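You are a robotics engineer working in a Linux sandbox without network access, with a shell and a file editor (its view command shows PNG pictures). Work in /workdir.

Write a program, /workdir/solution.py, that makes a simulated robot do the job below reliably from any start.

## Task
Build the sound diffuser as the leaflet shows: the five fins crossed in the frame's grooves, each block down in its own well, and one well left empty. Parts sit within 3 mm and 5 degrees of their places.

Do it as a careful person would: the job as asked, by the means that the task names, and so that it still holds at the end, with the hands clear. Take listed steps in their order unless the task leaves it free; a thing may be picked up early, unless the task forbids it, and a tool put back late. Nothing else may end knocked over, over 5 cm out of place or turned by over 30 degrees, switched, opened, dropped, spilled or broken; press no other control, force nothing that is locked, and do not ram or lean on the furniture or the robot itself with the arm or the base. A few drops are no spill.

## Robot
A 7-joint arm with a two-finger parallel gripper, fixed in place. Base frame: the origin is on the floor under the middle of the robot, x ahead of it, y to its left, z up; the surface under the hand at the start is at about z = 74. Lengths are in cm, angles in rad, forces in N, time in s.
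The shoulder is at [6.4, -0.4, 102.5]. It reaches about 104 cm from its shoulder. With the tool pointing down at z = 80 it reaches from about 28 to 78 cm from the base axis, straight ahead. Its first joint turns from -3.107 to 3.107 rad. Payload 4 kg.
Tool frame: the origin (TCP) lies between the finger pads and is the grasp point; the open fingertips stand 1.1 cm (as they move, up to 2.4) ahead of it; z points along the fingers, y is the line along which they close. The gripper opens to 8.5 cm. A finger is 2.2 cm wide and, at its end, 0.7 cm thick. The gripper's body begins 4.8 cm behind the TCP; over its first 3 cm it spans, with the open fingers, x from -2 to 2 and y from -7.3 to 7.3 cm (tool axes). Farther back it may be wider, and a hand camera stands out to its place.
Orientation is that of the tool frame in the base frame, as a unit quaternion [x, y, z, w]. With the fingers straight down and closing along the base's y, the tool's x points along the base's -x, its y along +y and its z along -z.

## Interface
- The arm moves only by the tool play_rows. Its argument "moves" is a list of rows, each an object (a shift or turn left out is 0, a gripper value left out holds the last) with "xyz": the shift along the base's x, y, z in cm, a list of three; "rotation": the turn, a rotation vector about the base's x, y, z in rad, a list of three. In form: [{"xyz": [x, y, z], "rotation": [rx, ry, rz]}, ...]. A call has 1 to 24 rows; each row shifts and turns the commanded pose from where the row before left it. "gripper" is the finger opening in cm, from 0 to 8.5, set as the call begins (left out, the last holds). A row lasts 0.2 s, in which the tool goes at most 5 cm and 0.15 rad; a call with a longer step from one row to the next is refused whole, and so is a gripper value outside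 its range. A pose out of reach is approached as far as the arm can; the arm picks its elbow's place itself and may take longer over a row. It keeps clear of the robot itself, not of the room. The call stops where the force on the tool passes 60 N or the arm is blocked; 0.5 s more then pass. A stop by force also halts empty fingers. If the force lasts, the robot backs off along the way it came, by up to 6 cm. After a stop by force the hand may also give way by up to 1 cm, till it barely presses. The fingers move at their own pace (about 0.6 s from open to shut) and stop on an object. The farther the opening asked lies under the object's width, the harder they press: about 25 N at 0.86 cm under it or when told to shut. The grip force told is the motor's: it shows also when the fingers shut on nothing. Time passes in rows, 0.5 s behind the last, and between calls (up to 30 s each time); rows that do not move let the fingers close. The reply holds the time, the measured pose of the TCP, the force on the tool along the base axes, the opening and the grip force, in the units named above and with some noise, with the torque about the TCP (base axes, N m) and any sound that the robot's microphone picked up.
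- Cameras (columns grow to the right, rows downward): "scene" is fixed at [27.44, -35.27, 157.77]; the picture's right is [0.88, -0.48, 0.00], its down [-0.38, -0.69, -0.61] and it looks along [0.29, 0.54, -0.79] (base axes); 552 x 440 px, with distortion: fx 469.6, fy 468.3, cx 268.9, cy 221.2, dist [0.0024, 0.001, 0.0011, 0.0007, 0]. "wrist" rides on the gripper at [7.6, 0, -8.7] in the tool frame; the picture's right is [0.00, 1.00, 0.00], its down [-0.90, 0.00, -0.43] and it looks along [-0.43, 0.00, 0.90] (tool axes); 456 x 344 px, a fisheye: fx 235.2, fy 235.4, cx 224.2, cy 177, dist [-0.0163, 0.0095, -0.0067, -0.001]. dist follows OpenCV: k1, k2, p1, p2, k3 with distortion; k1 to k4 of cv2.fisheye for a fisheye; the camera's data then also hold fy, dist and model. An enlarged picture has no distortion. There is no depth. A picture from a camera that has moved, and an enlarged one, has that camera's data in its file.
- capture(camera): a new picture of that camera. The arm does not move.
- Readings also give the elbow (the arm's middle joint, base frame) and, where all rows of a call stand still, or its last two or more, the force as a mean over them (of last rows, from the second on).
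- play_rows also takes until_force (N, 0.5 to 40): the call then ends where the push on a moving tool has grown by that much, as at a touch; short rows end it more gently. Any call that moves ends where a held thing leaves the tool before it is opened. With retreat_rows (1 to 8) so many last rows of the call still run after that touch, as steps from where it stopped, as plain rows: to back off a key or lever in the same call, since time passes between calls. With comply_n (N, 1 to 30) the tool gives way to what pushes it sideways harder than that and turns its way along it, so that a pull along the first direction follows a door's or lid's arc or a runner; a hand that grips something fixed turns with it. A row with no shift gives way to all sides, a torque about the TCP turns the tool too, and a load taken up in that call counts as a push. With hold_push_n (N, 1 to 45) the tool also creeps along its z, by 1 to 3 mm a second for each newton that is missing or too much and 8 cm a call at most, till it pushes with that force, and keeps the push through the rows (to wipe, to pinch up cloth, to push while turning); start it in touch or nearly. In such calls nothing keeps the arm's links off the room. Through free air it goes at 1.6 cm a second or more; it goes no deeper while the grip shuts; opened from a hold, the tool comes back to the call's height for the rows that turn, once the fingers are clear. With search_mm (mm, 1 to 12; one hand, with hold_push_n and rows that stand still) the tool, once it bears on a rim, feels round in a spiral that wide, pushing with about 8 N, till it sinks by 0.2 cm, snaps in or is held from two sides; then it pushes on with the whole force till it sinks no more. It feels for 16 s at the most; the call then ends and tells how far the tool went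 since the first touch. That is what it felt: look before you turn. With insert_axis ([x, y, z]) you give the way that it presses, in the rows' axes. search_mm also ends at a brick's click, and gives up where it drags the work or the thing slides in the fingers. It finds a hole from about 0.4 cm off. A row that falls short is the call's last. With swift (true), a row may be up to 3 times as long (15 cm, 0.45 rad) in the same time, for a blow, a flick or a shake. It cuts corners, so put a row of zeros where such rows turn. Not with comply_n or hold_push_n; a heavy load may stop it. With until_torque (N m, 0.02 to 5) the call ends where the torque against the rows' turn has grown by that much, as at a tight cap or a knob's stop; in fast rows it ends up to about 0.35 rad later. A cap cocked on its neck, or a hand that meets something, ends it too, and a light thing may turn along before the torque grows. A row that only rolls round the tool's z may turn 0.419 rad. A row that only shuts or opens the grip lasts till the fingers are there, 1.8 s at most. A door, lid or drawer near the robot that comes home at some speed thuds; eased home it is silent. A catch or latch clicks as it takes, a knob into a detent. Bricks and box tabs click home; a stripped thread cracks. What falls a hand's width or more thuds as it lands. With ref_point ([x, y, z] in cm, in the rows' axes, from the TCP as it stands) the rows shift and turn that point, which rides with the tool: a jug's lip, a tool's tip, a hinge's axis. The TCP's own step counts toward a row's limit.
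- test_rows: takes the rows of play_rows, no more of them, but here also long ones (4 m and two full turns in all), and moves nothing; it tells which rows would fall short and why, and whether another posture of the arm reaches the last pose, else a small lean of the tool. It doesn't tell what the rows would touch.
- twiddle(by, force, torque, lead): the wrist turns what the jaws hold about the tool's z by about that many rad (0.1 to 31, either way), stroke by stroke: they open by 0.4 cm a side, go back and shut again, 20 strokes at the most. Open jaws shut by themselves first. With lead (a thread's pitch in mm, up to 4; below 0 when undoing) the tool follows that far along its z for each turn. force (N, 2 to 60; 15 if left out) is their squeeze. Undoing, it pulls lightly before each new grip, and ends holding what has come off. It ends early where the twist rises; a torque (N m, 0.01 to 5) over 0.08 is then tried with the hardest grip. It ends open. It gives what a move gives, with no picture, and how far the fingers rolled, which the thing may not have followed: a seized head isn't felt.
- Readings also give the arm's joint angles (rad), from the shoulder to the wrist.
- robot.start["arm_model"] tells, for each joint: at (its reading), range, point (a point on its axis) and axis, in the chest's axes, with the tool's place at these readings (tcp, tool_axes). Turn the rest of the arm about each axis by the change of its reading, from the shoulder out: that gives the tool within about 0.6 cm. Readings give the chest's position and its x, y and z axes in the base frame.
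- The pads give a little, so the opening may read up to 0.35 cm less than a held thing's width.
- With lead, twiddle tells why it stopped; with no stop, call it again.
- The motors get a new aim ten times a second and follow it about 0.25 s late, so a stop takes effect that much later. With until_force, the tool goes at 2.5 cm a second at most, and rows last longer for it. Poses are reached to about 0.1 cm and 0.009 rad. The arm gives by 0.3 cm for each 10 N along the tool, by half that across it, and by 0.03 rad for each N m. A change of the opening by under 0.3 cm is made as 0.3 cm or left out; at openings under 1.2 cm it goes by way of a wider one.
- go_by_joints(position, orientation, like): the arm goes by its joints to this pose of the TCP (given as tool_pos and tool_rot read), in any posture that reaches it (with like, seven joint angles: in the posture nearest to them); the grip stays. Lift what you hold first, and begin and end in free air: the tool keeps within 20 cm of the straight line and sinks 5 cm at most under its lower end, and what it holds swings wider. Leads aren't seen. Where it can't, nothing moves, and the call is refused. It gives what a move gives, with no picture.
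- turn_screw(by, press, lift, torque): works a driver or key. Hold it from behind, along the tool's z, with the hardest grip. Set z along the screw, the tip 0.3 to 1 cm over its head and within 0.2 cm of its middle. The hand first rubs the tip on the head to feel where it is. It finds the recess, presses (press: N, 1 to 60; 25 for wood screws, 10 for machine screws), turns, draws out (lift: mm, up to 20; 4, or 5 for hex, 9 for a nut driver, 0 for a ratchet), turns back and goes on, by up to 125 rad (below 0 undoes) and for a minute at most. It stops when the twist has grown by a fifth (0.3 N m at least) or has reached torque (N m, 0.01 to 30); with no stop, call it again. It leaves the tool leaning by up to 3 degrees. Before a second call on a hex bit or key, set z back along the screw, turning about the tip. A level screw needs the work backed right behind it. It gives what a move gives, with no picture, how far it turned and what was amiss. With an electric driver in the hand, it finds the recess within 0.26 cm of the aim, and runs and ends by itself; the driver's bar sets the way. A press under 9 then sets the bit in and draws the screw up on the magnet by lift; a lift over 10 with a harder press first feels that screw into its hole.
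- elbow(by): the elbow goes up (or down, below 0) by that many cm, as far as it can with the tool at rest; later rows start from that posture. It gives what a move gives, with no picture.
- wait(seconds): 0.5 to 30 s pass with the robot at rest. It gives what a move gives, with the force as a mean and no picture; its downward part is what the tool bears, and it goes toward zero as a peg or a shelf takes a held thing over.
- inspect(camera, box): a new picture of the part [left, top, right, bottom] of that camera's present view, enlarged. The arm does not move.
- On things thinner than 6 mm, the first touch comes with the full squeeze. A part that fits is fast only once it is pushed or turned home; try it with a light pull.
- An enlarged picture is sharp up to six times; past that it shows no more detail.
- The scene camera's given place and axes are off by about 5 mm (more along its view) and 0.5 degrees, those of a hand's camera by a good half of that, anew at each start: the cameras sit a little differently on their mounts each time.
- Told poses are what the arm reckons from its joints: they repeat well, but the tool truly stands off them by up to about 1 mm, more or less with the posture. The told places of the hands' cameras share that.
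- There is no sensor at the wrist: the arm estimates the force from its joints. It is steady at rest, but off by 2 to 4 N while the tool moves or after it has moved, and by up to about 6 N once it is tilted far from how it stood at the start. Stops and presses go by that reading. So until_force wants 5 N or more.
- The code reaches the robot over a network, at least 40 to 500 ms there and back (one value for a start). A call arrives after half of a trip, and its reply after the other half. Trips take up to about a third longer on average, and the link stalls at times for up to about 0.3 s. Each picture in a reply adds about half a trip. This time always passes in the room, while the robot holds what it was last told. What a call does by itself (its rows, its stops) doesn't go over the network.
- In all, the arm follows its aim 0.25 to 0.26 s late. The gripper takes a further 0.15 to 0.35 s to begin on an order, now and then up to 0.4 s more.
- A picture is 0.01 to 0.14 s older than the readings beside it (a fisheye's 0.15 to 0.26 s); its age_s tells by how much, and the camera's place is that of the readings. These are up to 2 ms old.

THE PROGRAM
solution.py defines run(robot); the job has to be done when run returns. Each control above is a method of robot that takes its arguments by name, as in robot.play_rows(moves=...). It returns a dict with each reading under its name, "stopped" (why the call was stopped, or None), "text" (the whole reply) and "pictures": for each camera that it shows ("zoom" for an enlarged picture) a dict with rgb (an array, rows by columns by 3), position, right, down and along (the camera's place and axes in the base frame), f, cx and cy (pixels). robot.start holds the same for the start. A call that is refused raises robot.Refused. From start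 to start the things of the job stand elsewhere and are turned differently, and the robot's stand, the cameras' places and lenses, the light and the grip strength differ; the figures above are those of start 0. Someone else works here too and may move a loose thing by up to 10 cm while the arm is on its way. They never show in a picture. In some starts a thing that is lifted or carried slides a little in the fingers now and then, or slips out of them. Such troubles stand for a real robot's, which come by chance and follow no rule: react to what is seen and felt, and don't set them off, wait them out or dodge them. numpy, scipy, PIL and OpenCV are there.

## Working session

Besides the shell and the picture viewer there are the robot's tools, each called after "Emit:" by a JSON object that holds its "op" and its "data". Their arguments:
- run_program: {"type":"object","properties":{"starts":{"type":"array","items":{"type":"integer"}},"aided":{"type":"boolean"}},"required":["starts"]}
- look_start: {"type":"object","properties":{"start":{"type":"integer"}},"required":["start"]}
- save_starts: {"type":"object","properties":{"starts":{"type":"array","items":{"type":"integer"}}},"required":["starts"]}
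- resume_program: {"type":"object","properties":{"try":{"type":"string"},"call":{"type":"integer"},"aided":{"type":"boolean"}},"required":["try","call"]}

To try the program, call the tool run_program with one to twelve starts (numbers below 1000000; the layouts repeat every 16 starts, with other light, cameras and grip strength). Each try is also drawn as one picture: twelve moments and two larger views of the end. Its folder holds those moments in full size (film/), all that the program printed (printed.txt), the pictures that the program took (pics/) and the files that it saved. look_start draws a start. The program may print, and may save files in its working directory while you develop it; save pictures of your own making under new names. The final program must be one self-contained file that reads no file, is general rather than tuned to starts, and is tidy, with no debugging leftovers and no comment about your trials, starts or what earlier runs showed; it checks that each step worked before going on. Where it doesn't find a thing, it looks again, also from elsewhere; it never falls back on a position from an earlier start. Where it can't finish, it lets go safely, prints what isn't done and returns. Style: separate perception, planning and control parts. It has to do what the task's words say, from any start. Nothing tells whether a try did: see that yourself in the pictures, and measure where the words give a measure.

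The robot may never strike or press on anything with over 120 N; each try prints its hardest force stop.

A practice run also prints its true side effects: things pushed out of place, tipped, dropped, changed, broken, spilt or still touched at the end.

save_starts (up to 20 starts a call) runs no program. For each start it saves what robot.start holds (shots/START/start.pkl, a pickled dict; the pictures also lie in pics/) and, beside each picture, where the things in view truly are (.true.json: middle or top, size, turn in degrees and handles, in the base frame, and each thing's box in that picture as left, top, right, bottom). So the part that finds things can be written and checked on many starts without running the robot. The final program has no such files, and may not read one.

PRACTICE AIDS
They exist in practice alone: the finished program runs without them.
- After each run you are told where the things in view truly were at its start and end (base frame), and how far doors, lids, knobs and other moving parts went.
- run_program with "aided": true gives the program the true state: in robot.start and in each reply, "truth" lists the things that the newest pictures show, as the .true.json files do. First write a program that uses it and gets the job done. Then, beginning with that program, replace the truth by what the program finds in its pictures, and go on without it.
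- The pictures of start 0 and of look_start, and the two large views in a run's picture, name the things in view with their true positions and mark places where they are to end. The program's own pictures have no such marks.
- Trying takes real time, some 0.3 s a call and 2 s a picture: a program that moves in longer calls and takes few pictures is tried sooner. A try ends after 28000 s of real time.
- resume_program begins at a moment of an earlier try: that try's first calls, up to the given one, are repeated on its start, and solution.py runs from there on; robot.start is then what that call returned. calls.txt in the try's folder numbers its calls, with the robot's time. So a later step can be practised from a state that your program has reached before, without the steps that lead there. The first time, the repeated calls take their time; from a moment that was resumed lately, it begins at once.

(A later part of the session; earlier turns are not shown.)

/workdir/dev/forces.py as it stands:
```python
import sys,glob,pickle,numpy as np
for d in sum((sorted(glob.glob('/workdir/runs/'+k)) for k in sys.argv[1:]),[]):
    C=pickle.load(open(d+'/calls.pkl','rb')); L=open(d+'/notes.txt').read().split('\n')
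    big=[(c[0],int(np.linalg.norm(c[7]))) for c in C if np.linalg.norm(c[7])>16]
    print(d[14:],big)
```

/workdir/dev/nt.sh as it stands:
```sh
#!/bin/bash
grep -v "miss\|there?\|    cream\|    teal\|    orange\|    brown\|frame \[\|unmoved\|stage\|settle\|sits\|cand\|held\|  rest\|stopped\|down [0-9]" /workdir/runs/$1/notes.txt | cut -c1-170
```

```bash
cd /workdir; python3 dev/sm.py '022*'; python3 dev/forces.py '022*'; dev/nt.sh 022_start131 | head -40
```

```text
022_start128 calls 576 time 1968 cpu 208 frame 0.56/0.77 scene 0.81/0.84 held 0.54/0.65 settle -0.07/-0.03 sits 0.63/0.70 there 0.36/0.73 2v 0
     [11/16] l~ l-10 s s s c c-7 c-7 o o o t t-7 t15x.1 b15 b-30
022_start129 calls 556 time 1781 cpu 187 frame 0.70/0.80 scene 0.79/0.81 held 0.61/0.69 settle -0.06/-0.03 sits 0.63/0.73 there 0.49/0.74 2v 0
     [11/16] l~ l-10 s s s c c c o o o t t7 t15 b15 b-30
022_start130 calls 588 time 2019 cpu 299 frame 0.58/0.75 scene 0.77/0.80 held 0.44/0.61 settle -0.11/-0.03 sits 0.58/0.67 there 0.40/0.72 2v 0
     [11/16] l l s10 s-20@-4 <the part slipped out of the fingers [call 166]> [11/13] s20 s40~ c c-7 c-15 o o o t t t b7 b15
022_start131 calls 682 time 2264 cpu 372 frame 0.55/0.79 scene 0.80/0.83 held 0.57/0.64 settle -0.09/-0.04 sits 0.61/0.69 there 0.38/0.70 2v 1
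     [11/16] l l s s <found no way to take the part for the short fin (2,) [call 213]> [11/12] s c c-15 c60P c-7 o <the part slipped out of the fingers [call 388]> [11/8] o o o t t <the part slipped out of the fingers [call 536]> [11/4] t t b b7
022_start132 calls 550 time 1890 cpu 202 frame 0.56/0.84 scene 0.81/0.83 held 0.61/0.72 settle -0.04/-0.03 sits 0.60/0.73 there 0.46/0.72 2v 0
     [11/16] l l-10 s s s c c15~ c-15 o~ o o7 t t7 t15 b15 b-38
022_start133 calls 687 time 2245 cpu 264 frame 0.60/0.78 scene 0.79/0.84 held 0.60/0.68 settle -0.09/-0.03 sits 0.65/0.73 there 0.36/0.73 2v 2
     [11/16] l l-10 s s s c c c-7 o o o-15 <the part slipped out of the fingers [call 380]> [11/6] o-60P o-7 t <the part slipped out of the fingers [call 460]> [11/5] t~ t7 t15 b15 b-38 <the part slipped out of the fingers [call 609]> [11/1] b-60P b
022_start134 calls 572 time 1986 cpu 269 frame 0.68/0.75 scene 0.79/0.81 held 0.55/0.65 settle -0.09/-0.03 sits 0.59/0.70 there 0.35/0.73 2v 1
     [11/16] l~ l-10 s s s c c7~ c-53P c o o o t7 t7 t15 b15 b-30
022_start135 calls 628 time 2220 cpu 314 frame 0.68/0.78 scene 0.79/0.82 held 0.59/0.67 settle -0.10/-0.03 sits 0.66/0.70 there 0.41/0.68 2v 1
     [11/16] l l s <the part slipped out of the fingers [call 129]> [11/14] s s-10 s-20 c c-7 c-15 <the part slipped out of the fingers [call 337]> [11/9] c53P~ c-7 o o o-7 t7 tx t b7 b15
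022_start136 calls 587 time 2153 cpu 226 frame 0.65/0.80 scene 0.79/0.81 held 0.62/0.69 settle -0.09/-0.03 sits 0.66/0.71 there 0.47/0.69 2v 0
     [11/16] l l s s s-10 c c c-22 o o <the part slipped out of the fingers [call 361]> [11/7] o o t7 t t7 b7 b-38
022_start137 calls 562 time 1831 cpu 210 frame 0.62/0.78 scene 0.80/0.84 held 0.54/0.65 settle -0.10/-0.03 sits 0.58/0.71 there 0.39/0.69 2v 0
     [11/16] l~ l s10 s-20 s40~ c-7 c-7 c-15 o o o t7 t t b b-30
022_start138 calls 614 time 2006 cpu 239 frame 0.62/0.78 scene 0.78/0.81 held 0.53/0.66 settle -0.09/-0.03 sits 0.63/0.72 there 0.34/0.71 2v 1
     [11/16] l l-10 s s s c <the part slipped out of the fingers [call 246]> [11/11] c-7 c-7 c-38 o o o t t7 t15 b15x.1 b-75P b
022_start139 calls 570 time 1841 cpu 208 frame 0.75/0.83 scene 0.78/0.81 held 0.59/0.67 settle -0.08/-0.03 sits 0.61/0.71 there 0.39/0.69 2v 0
     [11/16] l l s s s c c-15 c-15 o o o-38x.1 t7 t t7 b7 b15
022_start128 []
022_start129 []
022_start130 []
022_start131 []
022_start132 []
022_start133 []
022_start134 []
022_start135 []
022_start136 []
022_start137 []
022_start138 []
022_start139 []
scene [ 0.25 -0.66 -1.94] 0.77 69
scene [ 0.34 -0.73 -1.98] 0.83 343
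leaflet [25.44  0.18  9.33] 0.66 [True, True]
survey 11 16 clutter 45 spots 92
    long [ 49.77 -25.08  76.16] 0 0.49
    short [ 69.88 -25.12  76.16] 0 0.53
    long [ 54.79 -25.1   76.16] 0 0.5
    short [ 59.83 -25.1   76.16] 0 0.52
    short [60.21 -9.04 76.96] 30 0.59
    examined [60.21 -9.04 76.96] 0.59 [60.76 -9.82 76.91] 0.76 [0.96 2.61] 3
long fin (0,) long [ 49.77 -25.08  76.16] pitch 0 at [0.   0.   1.64] cost 0.4  
long fin (1,) long [ 54.79 -25.1   76.16] pitch 0 at [0.   0.   1.64] cost 0.4  
short fin (0,) short [ 59.83 -25.1   76.16] pitch 0 at [0.   0.   1.64] cost 0.4  
short fin (1,) short [ 69.88 -25.12  76.16] pitch 0 at [0.   0.   1.64] cost 0.4  
!! short fin (2,): found no way to take the part for the short fin (2,) [call 213]
survey 11 12 clutter 46 spots 92
    short [ 64.8  -25.11  76.16] 0 0.51
short fin (2,) short [ 64.8  -25.11  76.16] pitch 0 at [0.   0.   1.64] cost 0.4  
cream block (0, 0) cream [35.69 38.34 76.26] pitch 0 at [0.   0.   3.38] cost 0.6  
cream block (0, 3) cream [35.59 15.48 76.26] pitch -15 at [0.38 0.   3.3 ] cost 0.9  
cream block (2, 2) cream [41.23 14.68 75.91] pitch 60 at [-1.28  0.    0.14] cost 2.7 PARK [ 37.68 -33.9   76.26]
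    set down [-0.    0.09  0.28]
cream block (2, 2) cream [ 37.68 -33.81  76.26] pitch -7 at [0.19 0.   3.36] cost 0.7  
orange block (0, 1) orange [58.88 15.07 78.16] pitch 0 at [0.   0.   2.88] cost 0.0  
!! orange block (0, 1): the part slipped out of the fingers [call 388]
survey 11 8 clutter 46 spots 92
orange block (0, 1) orange [56.43 22.55 78.16] pitch 0 at [0.   0.   2.88] cost 0.0  
orange block (1, 3) orange [58.6  12.77 78.16] pitch 0 at [0.   0.   2.88] cost 0.0  
orange block (2, 0) orange [52.02 40.26 77.26] pitch 0 at [0.   0.   2.88] cost 0.1  
teal block (0, 2) teal [66.69 15.21 79.16] pitch 0 at [0.   0.   3.88] cost 0.0  
teal block (1, 0) teal [64.17 30.1  79.16] pitch 0 at [0.   0.   3.88] cost 0.5  
      SOUND heard: thud
!! teal block (1, 0): the part slipped out of the fingers [call 536]
survey 11 4 clutter 46 spots 92
teal block (1, 0) teal [64.11 22.54 79.16] pitch 0 at [0.   0.   3.88] cost 0.5  
teal block (2, 3) teal [62.07 11.25 79.16] pitch 0 at [0.   0.   3.88] cost 0.0  
brown block (1, 2) brown [69.74 22.77 80.16] pitch 0 at [0.   0.   4.88] cost 0.1  
brown block (2, 1) brown [69.92 31.34 80.16] pitch 7 at [-0.19  0.    4.86] cost 0.2  
calls 682 time 2264 cpu 372
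```

View /workdir/runs/022_start133/film.png

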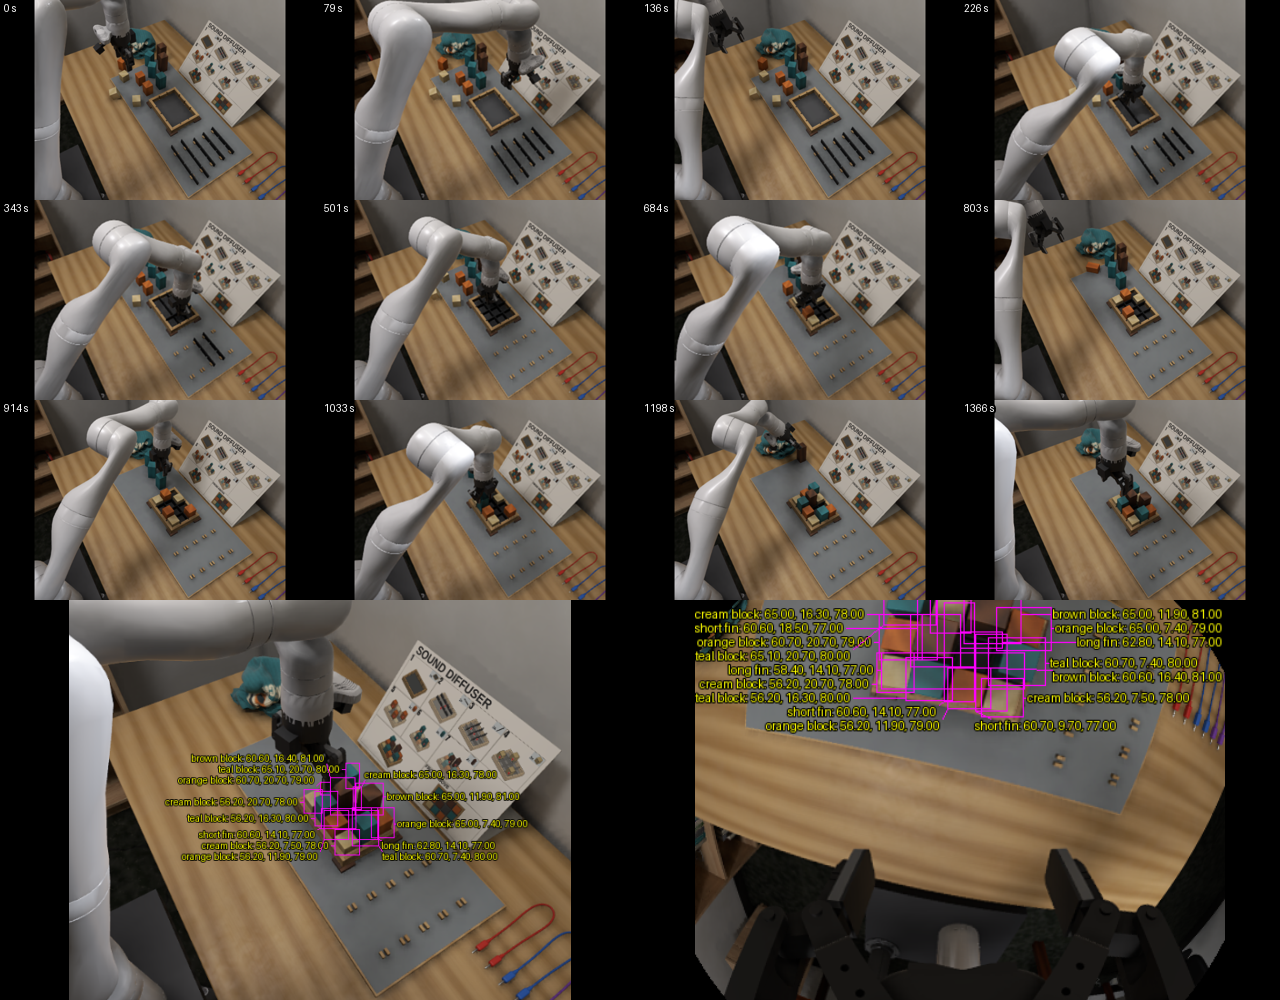

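```bash
cd /workdir; head -40 runs/022_start131/notes.txt | cut -c1-150; cat dev/t39.py; cat dev/t35.py
```

```text
frame [60.74 -0.98 78.26] 0.77 5 mount [-0.05  0.24 -0.  ]
scene [ 0.25 -0.66 -1.94] 0.77 69
scene [ 0.34 -0.73 -1.98] 0.83 343
leaflet [25.44  0.18  9.33] 0.66 [True, True]
    sits long fin (0,) [-0.   -0.08  0.09] [-1.04 -1.78 -4.86] 0.08 1030 11
      cand long [ 49.74 -25.05  76.4 ] 0.5 dark 0.85 notch 0.5 True True
      cand short [ 69.83 -25.12  76.33] 0.57 dark 0.94 notch 0.5 True True
      cand long [ 54.77 -25.1   76.21] 0.51 dark 0.76 notch 0.5 True True
      cand short [ 59.84 -25.11  76.17] 0.53 dark 0.76 notch 0.5 True True
      cand short [ 57.64 -19.46  86.64] 0.26 dark 0.36 notch 0.48 False True
      cand short [ 61.3  -23.22  80.56] 0.24 dark 0.43 notch 0.05 True True
      cand short [ 53.39 -26.15  84.24] 0.25 dark 0.4 notch -0.05 False True
      cand short [ 64.65 -26.04  79.75] 0.31 dark 0.45 notch 0.39 True True
      cand short [69.45 30.85 80.13] 0.23 dark 0.51 notch 0.0 True False
      cand short [59.95 44.45 77.11] 0.17 dark 0.36 notch 0.22 True True
      cand short [ 58.48 -20.15  82.59] 0.21 dark 0.16 notch 0.08 False True
      cand short [56.33  2.65 87.03] 0.16 dark 0.35 notch 0.06 False True
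      cand short [53.54 -1.44 77.25] 0.43 dark 0.18 notch 0.0 True False
      cand short [53.42 -3.27 79.24] 0.3 dark 0.02 notch 0.29 True True
      cand short [ 60.75 -10.59  78.98] 0.31 dark 0.05 notch 0.3 True False
      cand short [60.74 -9.8  77.53] 0.35 dark 0.18 notch 0.34 True False
      cand short [53.51 -3.22 77.24] 0.43 dark 0.15 notch 0.0 True False
      cand short [53.54  1.2  77.21] 0.43 dark 0.16 notch 0.0 True False
      cand short [ 60.79 -10.8   77.77] 0.32 dark 0.25 notch 0.08 True False
      cand short [60.21 -9.04 76.96] 0.59 dark 0.6 notch 0.05 True True
      cand short [60.78 -9.8  77.56] 0.35 dark 0.18 notch 0.32 True False
      cand short [53.49 -3.47 77.88] 0.2 dark 0.16 notch 0.06 True False
      rest 0.5 0.49 [0.24 0.03]
      rest 0.57 0.53 [0.17 0.04]
      rest 0.51 0.5 [0.05 0.03]
      rest 0.53 0.52 [0.01 0.03]
      rest 0.59 0.41 [0.01 0.52]
survey 11 16 clutter 45 spots 92
    teal [66.69 15.21 79.16] 0 0.53
    teal [64.17 30.08 79.16] 0 0.53
    teal [64.08 22.52 79.16] 0 0.51
    orange [56.42 22.54 78.16] 0 0.53
    orange [52.03 40.28 77.26] 0 0.51
    orange [58.88 15.08 78.16] 0 0.52
    brown [69.73 22.74 80.16] 0 0.47
# fin finder regression on logged surveys
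exec(open('/workdir/dev/lib.py').read())
import sys
V='-v' in sys.argv
def note(*a):
    if V: print(*a)
def one(name,views,room,tr):
    W=[v for v in views if v.fisheye]; P=Palette(W,room.frame); [P.mark(v) for v in W]; sc=[v for v in views if not v.fisheye]; Palette(sc,room.frame).mark(sc[0])
    known=room.walls()+[p.box for p in room.placed.values()]+[LEAFLET.hull.moved(room.leaflet)]
    wanted={k:STOCK[k]-sum(s.kind==k for s in room.placed) for k in FIN_LENGTH}
    if not sum(wanted.values()): return
    t0=time.time(); vol=Volume(views,room.frame,known); B=[b for b in room.loose if b.kind in BLOCK_LENGTH]
    for b in B: vol.forget(b.box.grown(1.0),['dark'])
    F=[settled(f,room.frame) for f in find_fins(vol,views,wanted,known+[b.box for b in B])]
    out=[]
    for f in F:
        T=[t for t in tr or [] if f.kind+' fin' in t['name']]
        tilt=np.degrees(np.arccos(np.clip(f.pose[2,2],-1,1)))
        if not T: out.append(f'{f.kind[0]}{f.pose[:3,3].round(1)} t{tilt:.0f} s{f.score:.2f}'); continue
        t=min(T,key=lambda t:np.linalg.norm(t['centre']-f.pose[:3,3])); e=f.pose[:3,3]-t['centre']
        if np.abs(e).max()>.3 or abs(tilt-t['tilt'])>4 or t['tilt']>0: out.append(f"{f.kind[0]} e{e.round(2)} t{tilt:.0f}/{t['tilt']} s{f.score:.2f}")
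    print(name,len(views),f'{len(F)}/{sum(wanted.values())}','MISSING' if len(F)<sum(wanted.values()) else '',' | '.join(out),f'{time.time()-t0:.0f}s',flush=True)
for a in sys.argv[1:]:
    if a=='-v': continue
    k,_,i=a.partition(':')
    for d in sorted(glob.glob('/workdir/runs/'+k)):
        S=log(os.path.basename(d),'survey')
        for j,(tag,views,room,tr,n) in enumerate(S):
            if (i=='' and j<7) or (i!='' and j==int(i)): one(f'{os.path.basename(d)}:{j}',views,room,tr)
exec(open('/workdir/dev/lib.py').read())
import sys
k,i=sys.argv[1].split(':')
tag,views,room,tr,n=log(k,'survey')[int(i)]
W=[v for v in views if v.fisheye]; P=Palette(W,room.frame); [P.mark(v) for v in W]; sc=[v for v in views if not v.fisheye]; Palette(sc,room.frame).mark(sc[0])
c=np.array(eval(sys.argv[2]),float)
ims=[]
for v in views[:11]:
    p=v.project(c).astype(int); r=70
    if not v.within(p): continue
    a=np.pad(v.rgb[...,::-1].astype(np.uint8),((r,r),(r,r),(0,0)))[p[1]:p[1]+2*r,p[0]:p[0]+2*r]; b=np.pad(lk(v),((r,r),(r,r),(0,0)))[p[1]:p[1]+2*r,p[0]:p[0]+2*r]
    ims.append(cv2.resize(np.hstack([np.clip(a*1.6,0,255).astype(np.uint8),b]),None,fx=2,fy=2,interpolation=cv2.INTER_CUBIC))
sheet(ims,3)
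```

```bash
cd /workdir; ls; ls dev; wc -l src/*; cat dev/final.sh dev/build.sh
```

```text
__pycache__
dev
pics
runs
shots
solution.py
src
src_bak_0630
src_bak_1000
start0
_all.py
build.sh
calib.pkl
chk.py
dbg.py
ed.py
final.sh
forces.py
jt.py
lib.py
meas.py
nt.sh
sm.py
t1.py
t10.py
t11.py
t12.py
t13.py
t13b.py
t14.py
t2.py
t20.py
t21.py
t22.py
t23.py
t24.py
t25.py
t26.py
t27.py
t28.py
t3.py
t30.py
t31.py
t32.py
t33.py
t34.py
t35.py
t36.py
t37.py
t38.py
t39.py
t4.py
t40.py
t41.py
t42.py
t5.py
t6.py
t7.py
t8.py
t9.py
x1.py
x2.py
x3.py
x_bias.py
x_drop.py
x_drop2.py
x_par.py
x_resume.py
    22 src/p0_head.py
   144 src/p1_geometry.py
   150 src/p2_models.py
   194 src/p3_edges.py
   150 src/p4a_find.py
   403 src/p4b_parts.py
   506 src/p5_planning.py
   144 src/p6_control.py
   420 src/p7_job.py
  2133 total
#!/bin/bash
# the clean program, without the development notes
cd /workdir; cat src/p*.py | grep -vE '^\s*(note|keep)\(' > ${1:-solution.py}; python3 -m py_compile ${1:-solution.py}
#!/bin/bash
# build.sh [extra]: concatenates the parts (and a dev tail) into solution.py
cd /workdir; cat src/p*.py > solution.py; for x in "$@"; do cat dev/$x >> solution.py; done; python3 -m py_compile solution.py
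```

```bash
cd /workdir; cat src/p4b_parts.py
```

```text
# ======================================================================================================
# Perception: the loose parts
# ======================================================================================================

@dataclass(eq=False)
class Part:
    kind: str
    pose: np.ndarray
    score: float = 1.0

    @property
    def shape(self):
        return SHAPES[self.kind]

    @property
    def box(self):
        return self.shape.hull.moved(self.pose)


class Volume:
    """The space over the table in small cubes, with how much all views agree that a cube has each colour."""

    CELL = 0.6
    LOW, HIGH = np.array([-37, -42, 0.3 - RIM_HEIGHT - BOARD_THICKNESS]), np.array([32, 62, 12])

    def __init__(self, views, frame, known):
        self.frame = frame
        grid = lattice(*[np.arange(low, high, self.CELL) for low, high in zip(self.LOW, self.HIGH)])
        self.points = carry(frame, grid).astype(np.float32)
        names = [*BLOCK_LENGTH, "dark"]
        total = 0
        for view in views:
            layers = np.dstack([view.likeness[name] for name in names])
            layers = np.dstack([layers, 1 - layers.max(2), np.ones_like(view.clear)]) * view.clear[..., None]
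            column, row = np.clip(view.project(self.points) + 0.5, 0, view.size - 1).astype(int).transpose(3, 0, 1, 2)
            total = total + layers[row, column]
        plain, count = total[..., -2], np.where(total[..., -1] > 2.5, total[..., -1], np.inf)
        self.colour = {name: np.clip((total[..., n] - plain) / count, 0, 1) for n, name in enumerate(names)}
        for box in known:
            self.forget(box.grown(0.5))

    def forget(self, box, names=None):
        near = tuple(slice(max(0, a), max(0, b + 1)) for a, b in zip(*np.sort(self._index(box.corners()), 0)[[0, -1]]))
        outside = box.distance(self.points[near]) > 0
        for name in names or self.colour:
            self.colour[name][near] *= outside

    def _index(self, points):
        return np.round((carry(inverse(self.frame), points) - self.LOW) / self.CELL).astype(int)

    def sample(self, name, points):
        cubes = self._index(points).reshape(-1, 3).T
        return ndimage.map_coordinates(self.colour[name], cubes, order=0, mode="nearest").reshape(points.shape[:-1])


BLOCK_TURNS = np.array([turn(2 * np.pi * n / count * Z) @ turn(np.radians(tilt) * Y) @ turn(spin * np.pi / 8 * Z)
                        for tilt, count, share in ((0, 1, 1), (18, 8, 1), (45, 12, 1), (70, 16, 1), (90, 24, 0.5))
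                        for n in range(int(count * share)) for spin in range(4)])


def block_guesses(volume, colour, around, count=6):
    """Unlike poses near a point in which a block fills cubes of its colour and leaves none just outside."""
    box = SHAPES[colour].hull
    inner, outer = box.grown(-0.5).skin(1.5), box.grown(0.8).skin(2.4)
    merits, places = [], around + lattice(*[np.arange(-2, 3) * 0.9] * 3).reshape(-1, 3)
    for rotation in BLOCK_TURNS:
        filled, spilt = (volume.sample(colour, places[:, None] + points @ rotation.T).mean(1)
                         for points in (inner, outer))
        merits.append(filled - spilt)
    guesses = []
    for n in np.argsort(-np.max(merits, 1)):
        guess = pose(places[merits[n].argmax()], BLOCK_TURNS[n])
        if all(np.abs(guess[:3, :3].T @ other[:3, :3]).max(1).min() < 0.93 or abs(guess[:3, 2] @ other[:3, 2]) < 0.9
               for other in guesses):
            guesses.append(guess)
        if len(guesses) == count:
            break
    return guesses


def credit(block, volume, others):
    """How surely a block is there, by its edges and by the colour that fills its room: about 1 or more if sure."""
    core = block.box.grown(-0.5)
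    filled = volume.sample(block.kind, core.skin(1.0)).mean()
    return 0.0 if gaps([core], others)[0] < -0.3 else block.score / 0.37 * min(1.0, filled / 0.35)


def fit_block(volume, colour, views, around, blockers):
    """The block of a colour that suits the views best near a point."""
    shape, spread = SHAPES[colour], [1, 1, 1, 0.2, 0.2, 0.2]
    fit = best_fit(shape, views, block_guesses(volume, colour, around), spread, 1.2, blockers)
    guesses = [fit.pose @ pose(by * Z) for by in (0, -1.2, 1.2)]
    if colour == "cream":       # nearly a cube
        guesses += [fit.pose @ spun(axis * np.pi / 2) for axis in (X, Y)]
    if fit.score < 0.5:
        foot = carry(fit.pose, shape.hull.corners())[:, 2].min() - (volume.frame[2, 3] - RIM_HEIGHT)
        guesses += [shifted(fit.pose, by - foot * Z) @ spun(spin * Z)
                    for by in (0 * X, X, Y, -X, -Y) for spin in (0, 0.8)]
    fit = best_fit(shape, views, guesses, spread, 0.8, blockers)
    return Part(colour, fit.pose, fit.score if fit.count > 25 else 0.0)


def find_blocks(volume, views, wanted, known):
    """Up to so many blocks of each colour, and which of them are in doubt; known are the boxes of other things."""
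    found, in_doubt = [], []
    for colour in ("teal", "orange", "brown", "cream"):
        core, ring = (ndimage.uniform_filter(volume.colour[colour], size) for size in (5, 15))
        promise, left, doubtful = core - ring, wanted[colour], []
        while left and len(doubtful) < 6 and promise.max() > 0.08:
            around, blockers = volume.points.reshape(-1, 3)[promise.argmax()], known + [part.box for part in found]
            part = fit_block(volume, colour, views, around, blockers)
            promise[np.linalg.norm(volume.points - around, axis=-1) < 3.0] = 0
            if credit(part, volume, blockers) > 1:
                promise[part.box.distance(volume.points) < 1.5] = 0
                found.append(part)
                left -= 1
            else:
                doubtful.append(part)
        for _ in range(min(left, len(doubtful))):
            credits = [credit(part, volume, known + [other.box for other in found]) for part in doubtful]
            if max(credits) > 0.6:
                found.append(doubtful[np.argmax(credits)])
                in_doubt.append(found[-1])
    return found, in_doubt


def longest_bar(points, random):
    """The middle and the direction of the straight bar, as long as a fin at most, that holds most of the points."""
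    def members(middle, direction):
        along = (points - middle) @ direction
        return (np.abs(along) < 9.5) & (((points - middle) ** 2).sum(1) - along ** 2 < 1.5 ** 2)

    tree, bars = cKDTree(points), []
    for first in random.choice(points, 200):
        second = points[random.choice(tree.query_ball_point(first, 12.0))]
        bars.append(((first + second) / 2, unit(second - first + 1e-3)))
    middle, direction = max(bars, key=lambda bar: members(*bar).sum())
    for _ in range(4):
        inside = np.vstack([middle, points[members(middle, direction)]])
        direction = np.linalg.svd(inside - inside.mean(0), full_matrices=False)[2][0]
        middle = inside.mean(0) + direction * np.percentile((inside - inside.mean(0)) @ direction, [2, 98]).mean()
    return middle, direction


def notch_contrast(fin, views, blockers):
    """How much the places of a fin's notches differ from the face beside them."""
    notches, side = NOTCHES[fin.kind]
    spots = carry(fin.pose, lattice(notches, [0], [0.8 * side]).reshape(-1, 3))
    lines, contrasts = spots[:, None] + np.outer([-0.8, -0.15, 0, 0.15, 0.8], fin.pose[:3, 0]), [0.0]
    for view in views:
        facing = np.abs(unit(spots - view.eye) @ fin.pose[:3, :3])
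        level = np.log(view.read(view.rgb, lines).mean(-1) + 10)
        seen = view.sees(spots, blockers) & (facing[:, 1] > np.maximum(0.35, facing[:, 0]))
        lighter, darker = (values[:, 1:4].max(1) - values[:, [0, 4]].max(1) for values in (level, -level))
        contrasts += list(np.maximum(lighter, darker)[seen])
    return np.mean(contrasts)


def darkness(fin, views, blockers):
    """The share of a fin's room that the views show dark."""
    core = fin.box.grown(-0.15).skin(1.0)
    shades = [view.read(view.likeness["dim"], core)[view.sees(core, blockers)] for view in views]
    return np.concatenate([[0.0], *shades]).mean()


def fit_fin(kinds, views, bar, blockers):
    """The fin that suits the views best along a bar. Its notches tell which way up it is."""
    def merit(fin):
        looks = 0.2 * min(notch_contrast(fin, views, blockers), 0.5) + 0.35 * darkness(fin, views, blockers)
        return (fin.score + looks - 0.62) * FIN_LENGTH[fin.kind]

    def best(guesses, reach):
        spread = [1, 0.7, 0.7, 0.3, 0.06, 0.06]
        fits = [(kind, fit_pose(SHAPES[kind], views, guess, spread, reach, blockers, finest=0.08))
                for kind, guess in guesses]
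        return max((Part(kind, fit.pose, fit.score) for kind, fit in fits), key=merit)

    def slid(fin, kinds, shifts):
        return [(kind, fin.pose @ nudge([by, 0, 0, flip, 0, 0]))
                for kind, by, flip in itertools.product(kinds, shifts, (0, np.pi))]

    fin = best([(kind, bar @ spun(roll * np.pi / 4 * X)) for kind in kinds for roll in range(8)], 0.9)
    if fin.score < 0.25:
        return fin
    fin = best(slid(fin, kinds, (0, -2.2, 2.2, -PITCH, PITCH)), 0.9)
    return best(slid(fin, [fin.kind], np.arange(-2, 3) * 0.5), 0.5)


def over_frame(part, frame):
    return bool((np.abs(carry(inverse(frame), part.pose[:3, 3])[:2]) < OUTSIDE).all())


def is_free(fin, others):
    """Whether a fin lies outside the other things, but for the places where it crosses them."""
    core = fin.box.grown(-0.15).skin(0.8)
    return np.mean(np.min([box.distance(core) for box in others], 0) < 0.05) < 0.2


def fin_credit(fin, views, frame, others):
    """How surely a fin is there, by its edges, its notches and its darkness: about 1 or more if sure."""
    rests = gaps([fin.box], others + [box.moved(frame) for box in (TABLE, BOARD, FLOOR)])[0] < 1.2
    notches, dark = min(notch_contrast(fin, views, others), 0.5), ramp(darkness(fin, views, others), 0.35, 0.7)
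    note("      cand", fin.kind, fin.pose[:3, 3], round(fin.score, 2), "dark", round(darkness(fin, views, others), 2), "notch", round(notches, 2), rests, is_free(fin, others))
    return (fin.score + 0.25 * notches) / 0.5 * dark if rests and is_free(fin, others) else 0.0


def unexplained(view, known):
    """A map that is 0 along the edges of known boxes and on the hand."""
    fresh = view.clear.copy()
    for corners in (box.corners() for box in known):
        edges = [np.linspace(corners[a], corners[a | b], 8) for a in range(8) for b in (1, 2, 4) if not a & b]
        cv2.polylines(fresh, view.project(np.array(edges)).round().astype(np.int32), False, 0, 2)
    return fresh


def bars_in_frame(views, frame, known):
    """Poses in and on the frame, whose floor is as dark as a fin, with two stray edges a fin's height apart."""
    def stray_slopes(view):
        level = view.read(np.log(cv2.GaussianBlur(view.rgb.mean(2), (0, 0), 0.7) + 15), space)
        stray = view.read(unexplained(view, known + [CAVITY.moved(frame)]), space)
        return np.stack(np.gradient(level, axis=(0, 1)), -1) * stray[..., None]

    def in_line(bar, other):
        return np.hypot(*(inverse(other) @ bar)[1:3, 3]) <= 1 and abs(bar[:3, 0] @ other[:3, 0]) >= 0.99

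    cell, guesses, bars = np.array([0.2, 0.2, 0.65]), [], []
    grid = lattice(*map(np.arange, (-14, -16, -2.4), (14, 16, 3), cell))
    space, patch = carry(frame, grid), lattice(*[np.arange(-34, 35) * cell[0]] * 2, [0])[:, :, 0]
    free = (np.abs(grid[..., :2]) < OUTSIDE).all(-1) & (np.min([box.distance(space) for box in known], 0) > 0.05)
    slopes = np.array([stray_slopes(view) for view in views
                       if view.sees(carry(frame, FRAME.hull.corners())).mean() > 0.6])
    for yaw in np.radians(np.arange(0, 180, 3)) if len(slopes) else ():
        along, across = np.moveaxis(np.abs(slopes @ np.float32(turn(yaw * Z)[:2, :2])), -1, 0)
        line = (np.abs(patch @ turn(yaw * Z))[..., :2] < [FIN_LENGTH["short"] / 2, 0.25]).all(-1)
        edges = cv2.filter2D(ramp(across - 2 * along, 0, 0.08).mean(0), -1, line / np.float32(line.sum()))
        for rotation in (turn(yaw * Z) @ turn(roll * X) for roll in np.radians([0, 60, 90, 120])):
            to_edge = np.round(rotation[:, 2] * DEPTH / 2 / cell)
            merit = ndimage.shift(edges, to_edge, order=0) * ndimage.shift(edges, -to_edge, order=0) * free
            guesses.append((merit.max(), frame @ pose(grid.reshape(-1, 3)[merit.argmax()], rotation)))
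    for _, bar in sorted(guesses, key=lambda guess: -guess[0]):
        if is_free(Part("short", bar), known) and not any(in_line(bar, other) for other in bars):
            bars.append(bar)
    return bars[:10]


def find_fins(volume, views, wanted, known):
    """Up to so many fins of each kind, standing, lying or leaning: first as dark bars, then by edges in the frame."""
    def fit(bar):
        others = known + [part.box for part in found]
        fin = fit_fin([kind for kind in left if left[kind]], views, bar, others)
        return fin, fin_credit(fin, views, volume.frame, others)

    found, doubtful, left, random = [], [], dict(wanted), np.random.default_rng(0)
    points = volume.points[volume.colour["dark"] > 0.55].astype(float)
    for _ in range(sum(wanted.values()) + 7):
        if len(points) < 40 or not any(left.values()):
            break
        middle, direction = longest_bar(points, random)
        across = unit(np.cross(Z, direction))
        bar = pose(middle, np.column_stack([direction, across, np.cross(direction, across)]))
        fin, sureness = fit(bar)
        if sureness > 1 and not over_frame(fin, volume.frame):
            found.append(fin)
            left[fin.kind] -= 1
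        else:
            doubtful.append((fin, sureness))
        taken = Box(fin.pose if sureness > 0.75 else bar, FIN_LENGTH[fin.kind] / 2 * X)
        points = points[taken.distance(points) > 2.4]
    if any(left.values()):
        doubtful += map(fit, bars_in_frame(views, volume.frame, known + [part.box for part in found]))
    for fin, sureness in sorted(doubtful, key=lambda entry: -entry[1]):
        if sureness > 0.75 and left[fin.kind] and all(gaps([fin.box], [other.box])[0] > -0.2 for other in found):
            found.append(fin)
            left[fin.kind] -= 1
    return [at_rest(fin, views, volume.frame, known + [other.box for other in found if other is not fin])
            for fin in found]


def find_clutter(volume, parts):
    """Columns over each large coloured heap that is no part of the kit."""
    heap = np.maximum.reduce([volume.colour[colour] for colour in ("teal", "orange", "brown")]) > 0.6
    for part in parts:
        heap[heap] = part.box.distance(volume.points[heap]) > 1.5
    labels = ndimage.label(ndimage.binary_opening(heap, iterations=2))[0]
    heap &= (np.bincount(labels.ravel())[labels] * volume.CELL ** 3 > 200) & (labels > 0)
    tops = {}
    for x, y, z in np.argwhere(heap):
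        tops[x // 5, y // 5] = max(z, tops.get((x // 5, y // 5), 0))
    return [Box.between(volume.LOW + volume.CELL * np.array([5 * x, 5 * y, 0]),
                        volume.LOW + volume.CELL * np.array([5 * x + 4, 5 * y + 4, z])).moved(volume.frame)
            for (x, y), z in tops.items()]


def find_bare_spots(views, frame):
    """Places on the near side of the board where all views show nothing but table."""
    spots = lattice(np.arange(-32, -21, 3), np.arange(-33, 34, 3), [-RIM_HEIGHT - BOARD_THICKNESS]).reshape(-1, 3)
    patches = carry(frame, spots[:, None] + lattice(*[[-4, -2, 0, 2, 4]] * 2, [0]).reshape(-1, 3))
    bare = sum(view.read(view.likeness["table"] * view.clear, patches) for view in views)
    seen = sum(view.read(view.clear, patches) for view in views)
    return carry(frame, spots[(bare > 0.5 * seen).mean(1) > 0.9])


def has_gone(part, views, blockers):
    """Whether views that should show a part plainly have next to none of its edges."""
    fit = fit_pose(part.shape, views, part.pose, [0.2, 0.2, 0.2, 0.02, 0.02, 0.02], 0.5, blockers, finest=0.08)
    note("      there?", part.kind, round(fit.score, 2), round(part.score, 2), fit.count, fit.values[:3])
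    return fit.count > 30 and fit.score < min(0.28, 0.55 * part.score)


def fit_seated(slot, views, frame, blockers, finest=0.03):
    """The part that sits in a slot as the views have it, or None."""
    spread = [0.15, 0.15, 0.3, 0.02, 0.02, 0.02]
    fit = fit_pose(SHAPES[slot.kind], views, frame @ slot.nominal(), spread, 0.4, blockers, finest=finest)
    part = Part(slot.kind, fit.pose, fit.score)
    note("    sits", slot, fit.values[:3], fit.values[3:] * 1000, round(fit.score, 2), fit.count, len(views))
    allowed = 0.4 if slot.kind in FIN_LENGTH else 0.6       # a block that is this near is held by its well
    return part if fit.score > 0.33 and misplacement(part, slot, frame) < allowed else None


def levelled(part):
    """The part turned so that its most nearly level face is level."""
    axis = max((side * axis for axis in part.pose[:3, :3].T for side in (-1, 1)), key=lambda axis: axis[2])
    return replace(part, pose=pose(part.pose[:3, 3], turn(swing(axis, Z)) @ part.pose[:3, :3]))


def ground_gap(part, frame):
    """How far a part is over the board, the table or the frame's rim, whichever of those under it is nearest."""
    corners = carry(inverse(frame), part.box.corners())
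    off_board = (np.abs(corners[:, :2]) - BOARD.half[:2]).max(1)
    floors = [-RIM_HEIGHT] * int(off_board.min() < 1) + [-RIM_HEIGHT - BOARD_THICKNESS] * int(off_board.max() > -1)
    floors += [0, -DEPTH] * over_frame(part, frame)
    return min(corners[:, 2].min() - np.array(floors), key=abs)


def settled(part, frame):
    """The part with small errors taken out: it rests flat where it nearly does, and not under the ground."""
    level = levelled(part)
    flat = apart(level.pose, part.pose)[1] < 0.09 and np.abs(level.box.corners() - part.box.corners())[:, 2].max() < 0.3
    part = level if flat else part
    gap = ground_gap(part, frame)
    return replace(part, pose=shifted(part.pose, -gap * Z)) if gap < (0.45 if flat else -0.3) else part


def at_rest(fin, views, frame, blockers):
    """The fin standing or lying squarely on the ground, if that suits the views about as well as its free pose."""
    level = levelled(fin)
    guess = shifted(level.pose, -ground_gap(level, frame) * Z)
    if np.dot(apart(guess, fin.pose), [1, 2]) > 1.1:
        return fin
    fit = fit_pose(fin.shape, views, guess, [0.5, 0.5, 1e-3, 1e-4, 1e-4, 0.05], 0.5, blockers, pose(guess[:3, 3]), 0.08)
    note("      rest", round(fin.score, 2), round(fit.score, 2), np.array(apart(guess, fin.pose)))
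    return Part(fin.kind, fit.pose, fit.score) if fit.score > fin.score - 0.035 else fin


def align_on_frame(wrist, scene, guess, frame, blockers):
    """The frame as a wrist view has it, and as a scene view has it (None if that is in doubt).

    The scene view is moved to agree with the wrist view, so that both can be used together.
    """
    blockers = [box.grown(0.15) for box in blockers]
    loose, firm = [0.1, 0.1, 0.1, 0.003, 0.003, 0.005], [0.1, 0.1, 0.03, 0.001, 0.001, 0.004]
    near = fit_pose(FRAME, [wrist], guess, loose, 0.4, blockers)
    if near.score < 0.55:
        guesses = [near.pose, place_frame(wrist, guess, 1, blockers).pose]
        near = best_fit(FRAME, [wrist], guesses, loose, 0.4, blockers, finest=0.03)
    far = best_fit(FRAME, [scene], [frame, near.pose], firm, 0.25, blockers, finest=0.03)
    note("      frame", near.values[:3], near.values[3:] * 1000, round(near.score, 2), near.count, "scene", (inverse(frame) @ far.pose)[:3, 3], round(far.score, 2), far.count)
    if near.score < 0.35:
        raise Trouble("the frame is not to be seen")
    scene.realign(far.pose, near.pose)
    return near.pose, far.pose if far.score > 0.58 and far.count > 60 else None


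def fit_held(load, tool, views, blockers, finest):
    """The held part in the views. Between flat pads it can only have slid and turned in their plane."""
    pads, spread = tool @ pose(1.2 * Z), [0.3, 0.08, 0.3, 0.005, 0.04, 0.005]

    def slid(place, across, along=(0,), pitch=(0,)):
        return [pads @ nudge([x, 0, z, 0, angle, 0]) @ inverse(pads) @ place
                for x, z, angle in itertools.product(across, along, pitch)]

    fit = fit_pose(load.shape, views, tool @ load.pose, spread, 0.5, blockers, pads, finest)
    if fit.score < 0.5:
        guesses = slid(tool @ load.pose, (-1, 0, 1), (-0.4, 0.4, 1.2), (-0.3, -0.12, 0, 0.12, 0.3))
        fit = best_fit(load.shape, views, [fit.pose] + guesses, spread, 0.7, blockers, pads, finest)
    guesses = lengthwise(fit.pose) if load.kind in FIN_LENGTH else slid(fit.pose, [0], (-0.5, 0, 0.5))
    return best_fit(load.shape, views, guesses, spread, 0.25, blockers, pads, finest)


def lengthwise(place):
    """Poses along a fin's length: only its few short edges tell them apart, so each has to be tried."""
    return [place @ pose(by * X) for by in np.arange(-4, 5) * 0.2]


def fit_unmoved(load, tool, views, earlier, blockers):
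    """A held fin on the view that it has not moved in the fingers, so that earlier views count too."""
    firm = np.array([0.3, 0.05, 0.02, 0.004, 0.002, 0.004])
    fit = best_fit(load.shape, views + earlier, lengthwise(tool @ load.pose), firm, 0.2, blockers, finest=0.03)
    return fit_pose(load.shape, views, fit.pose, firm * [0.01, 1, 0.1, 1, 0.1, 1], 0.1, blockers)
```

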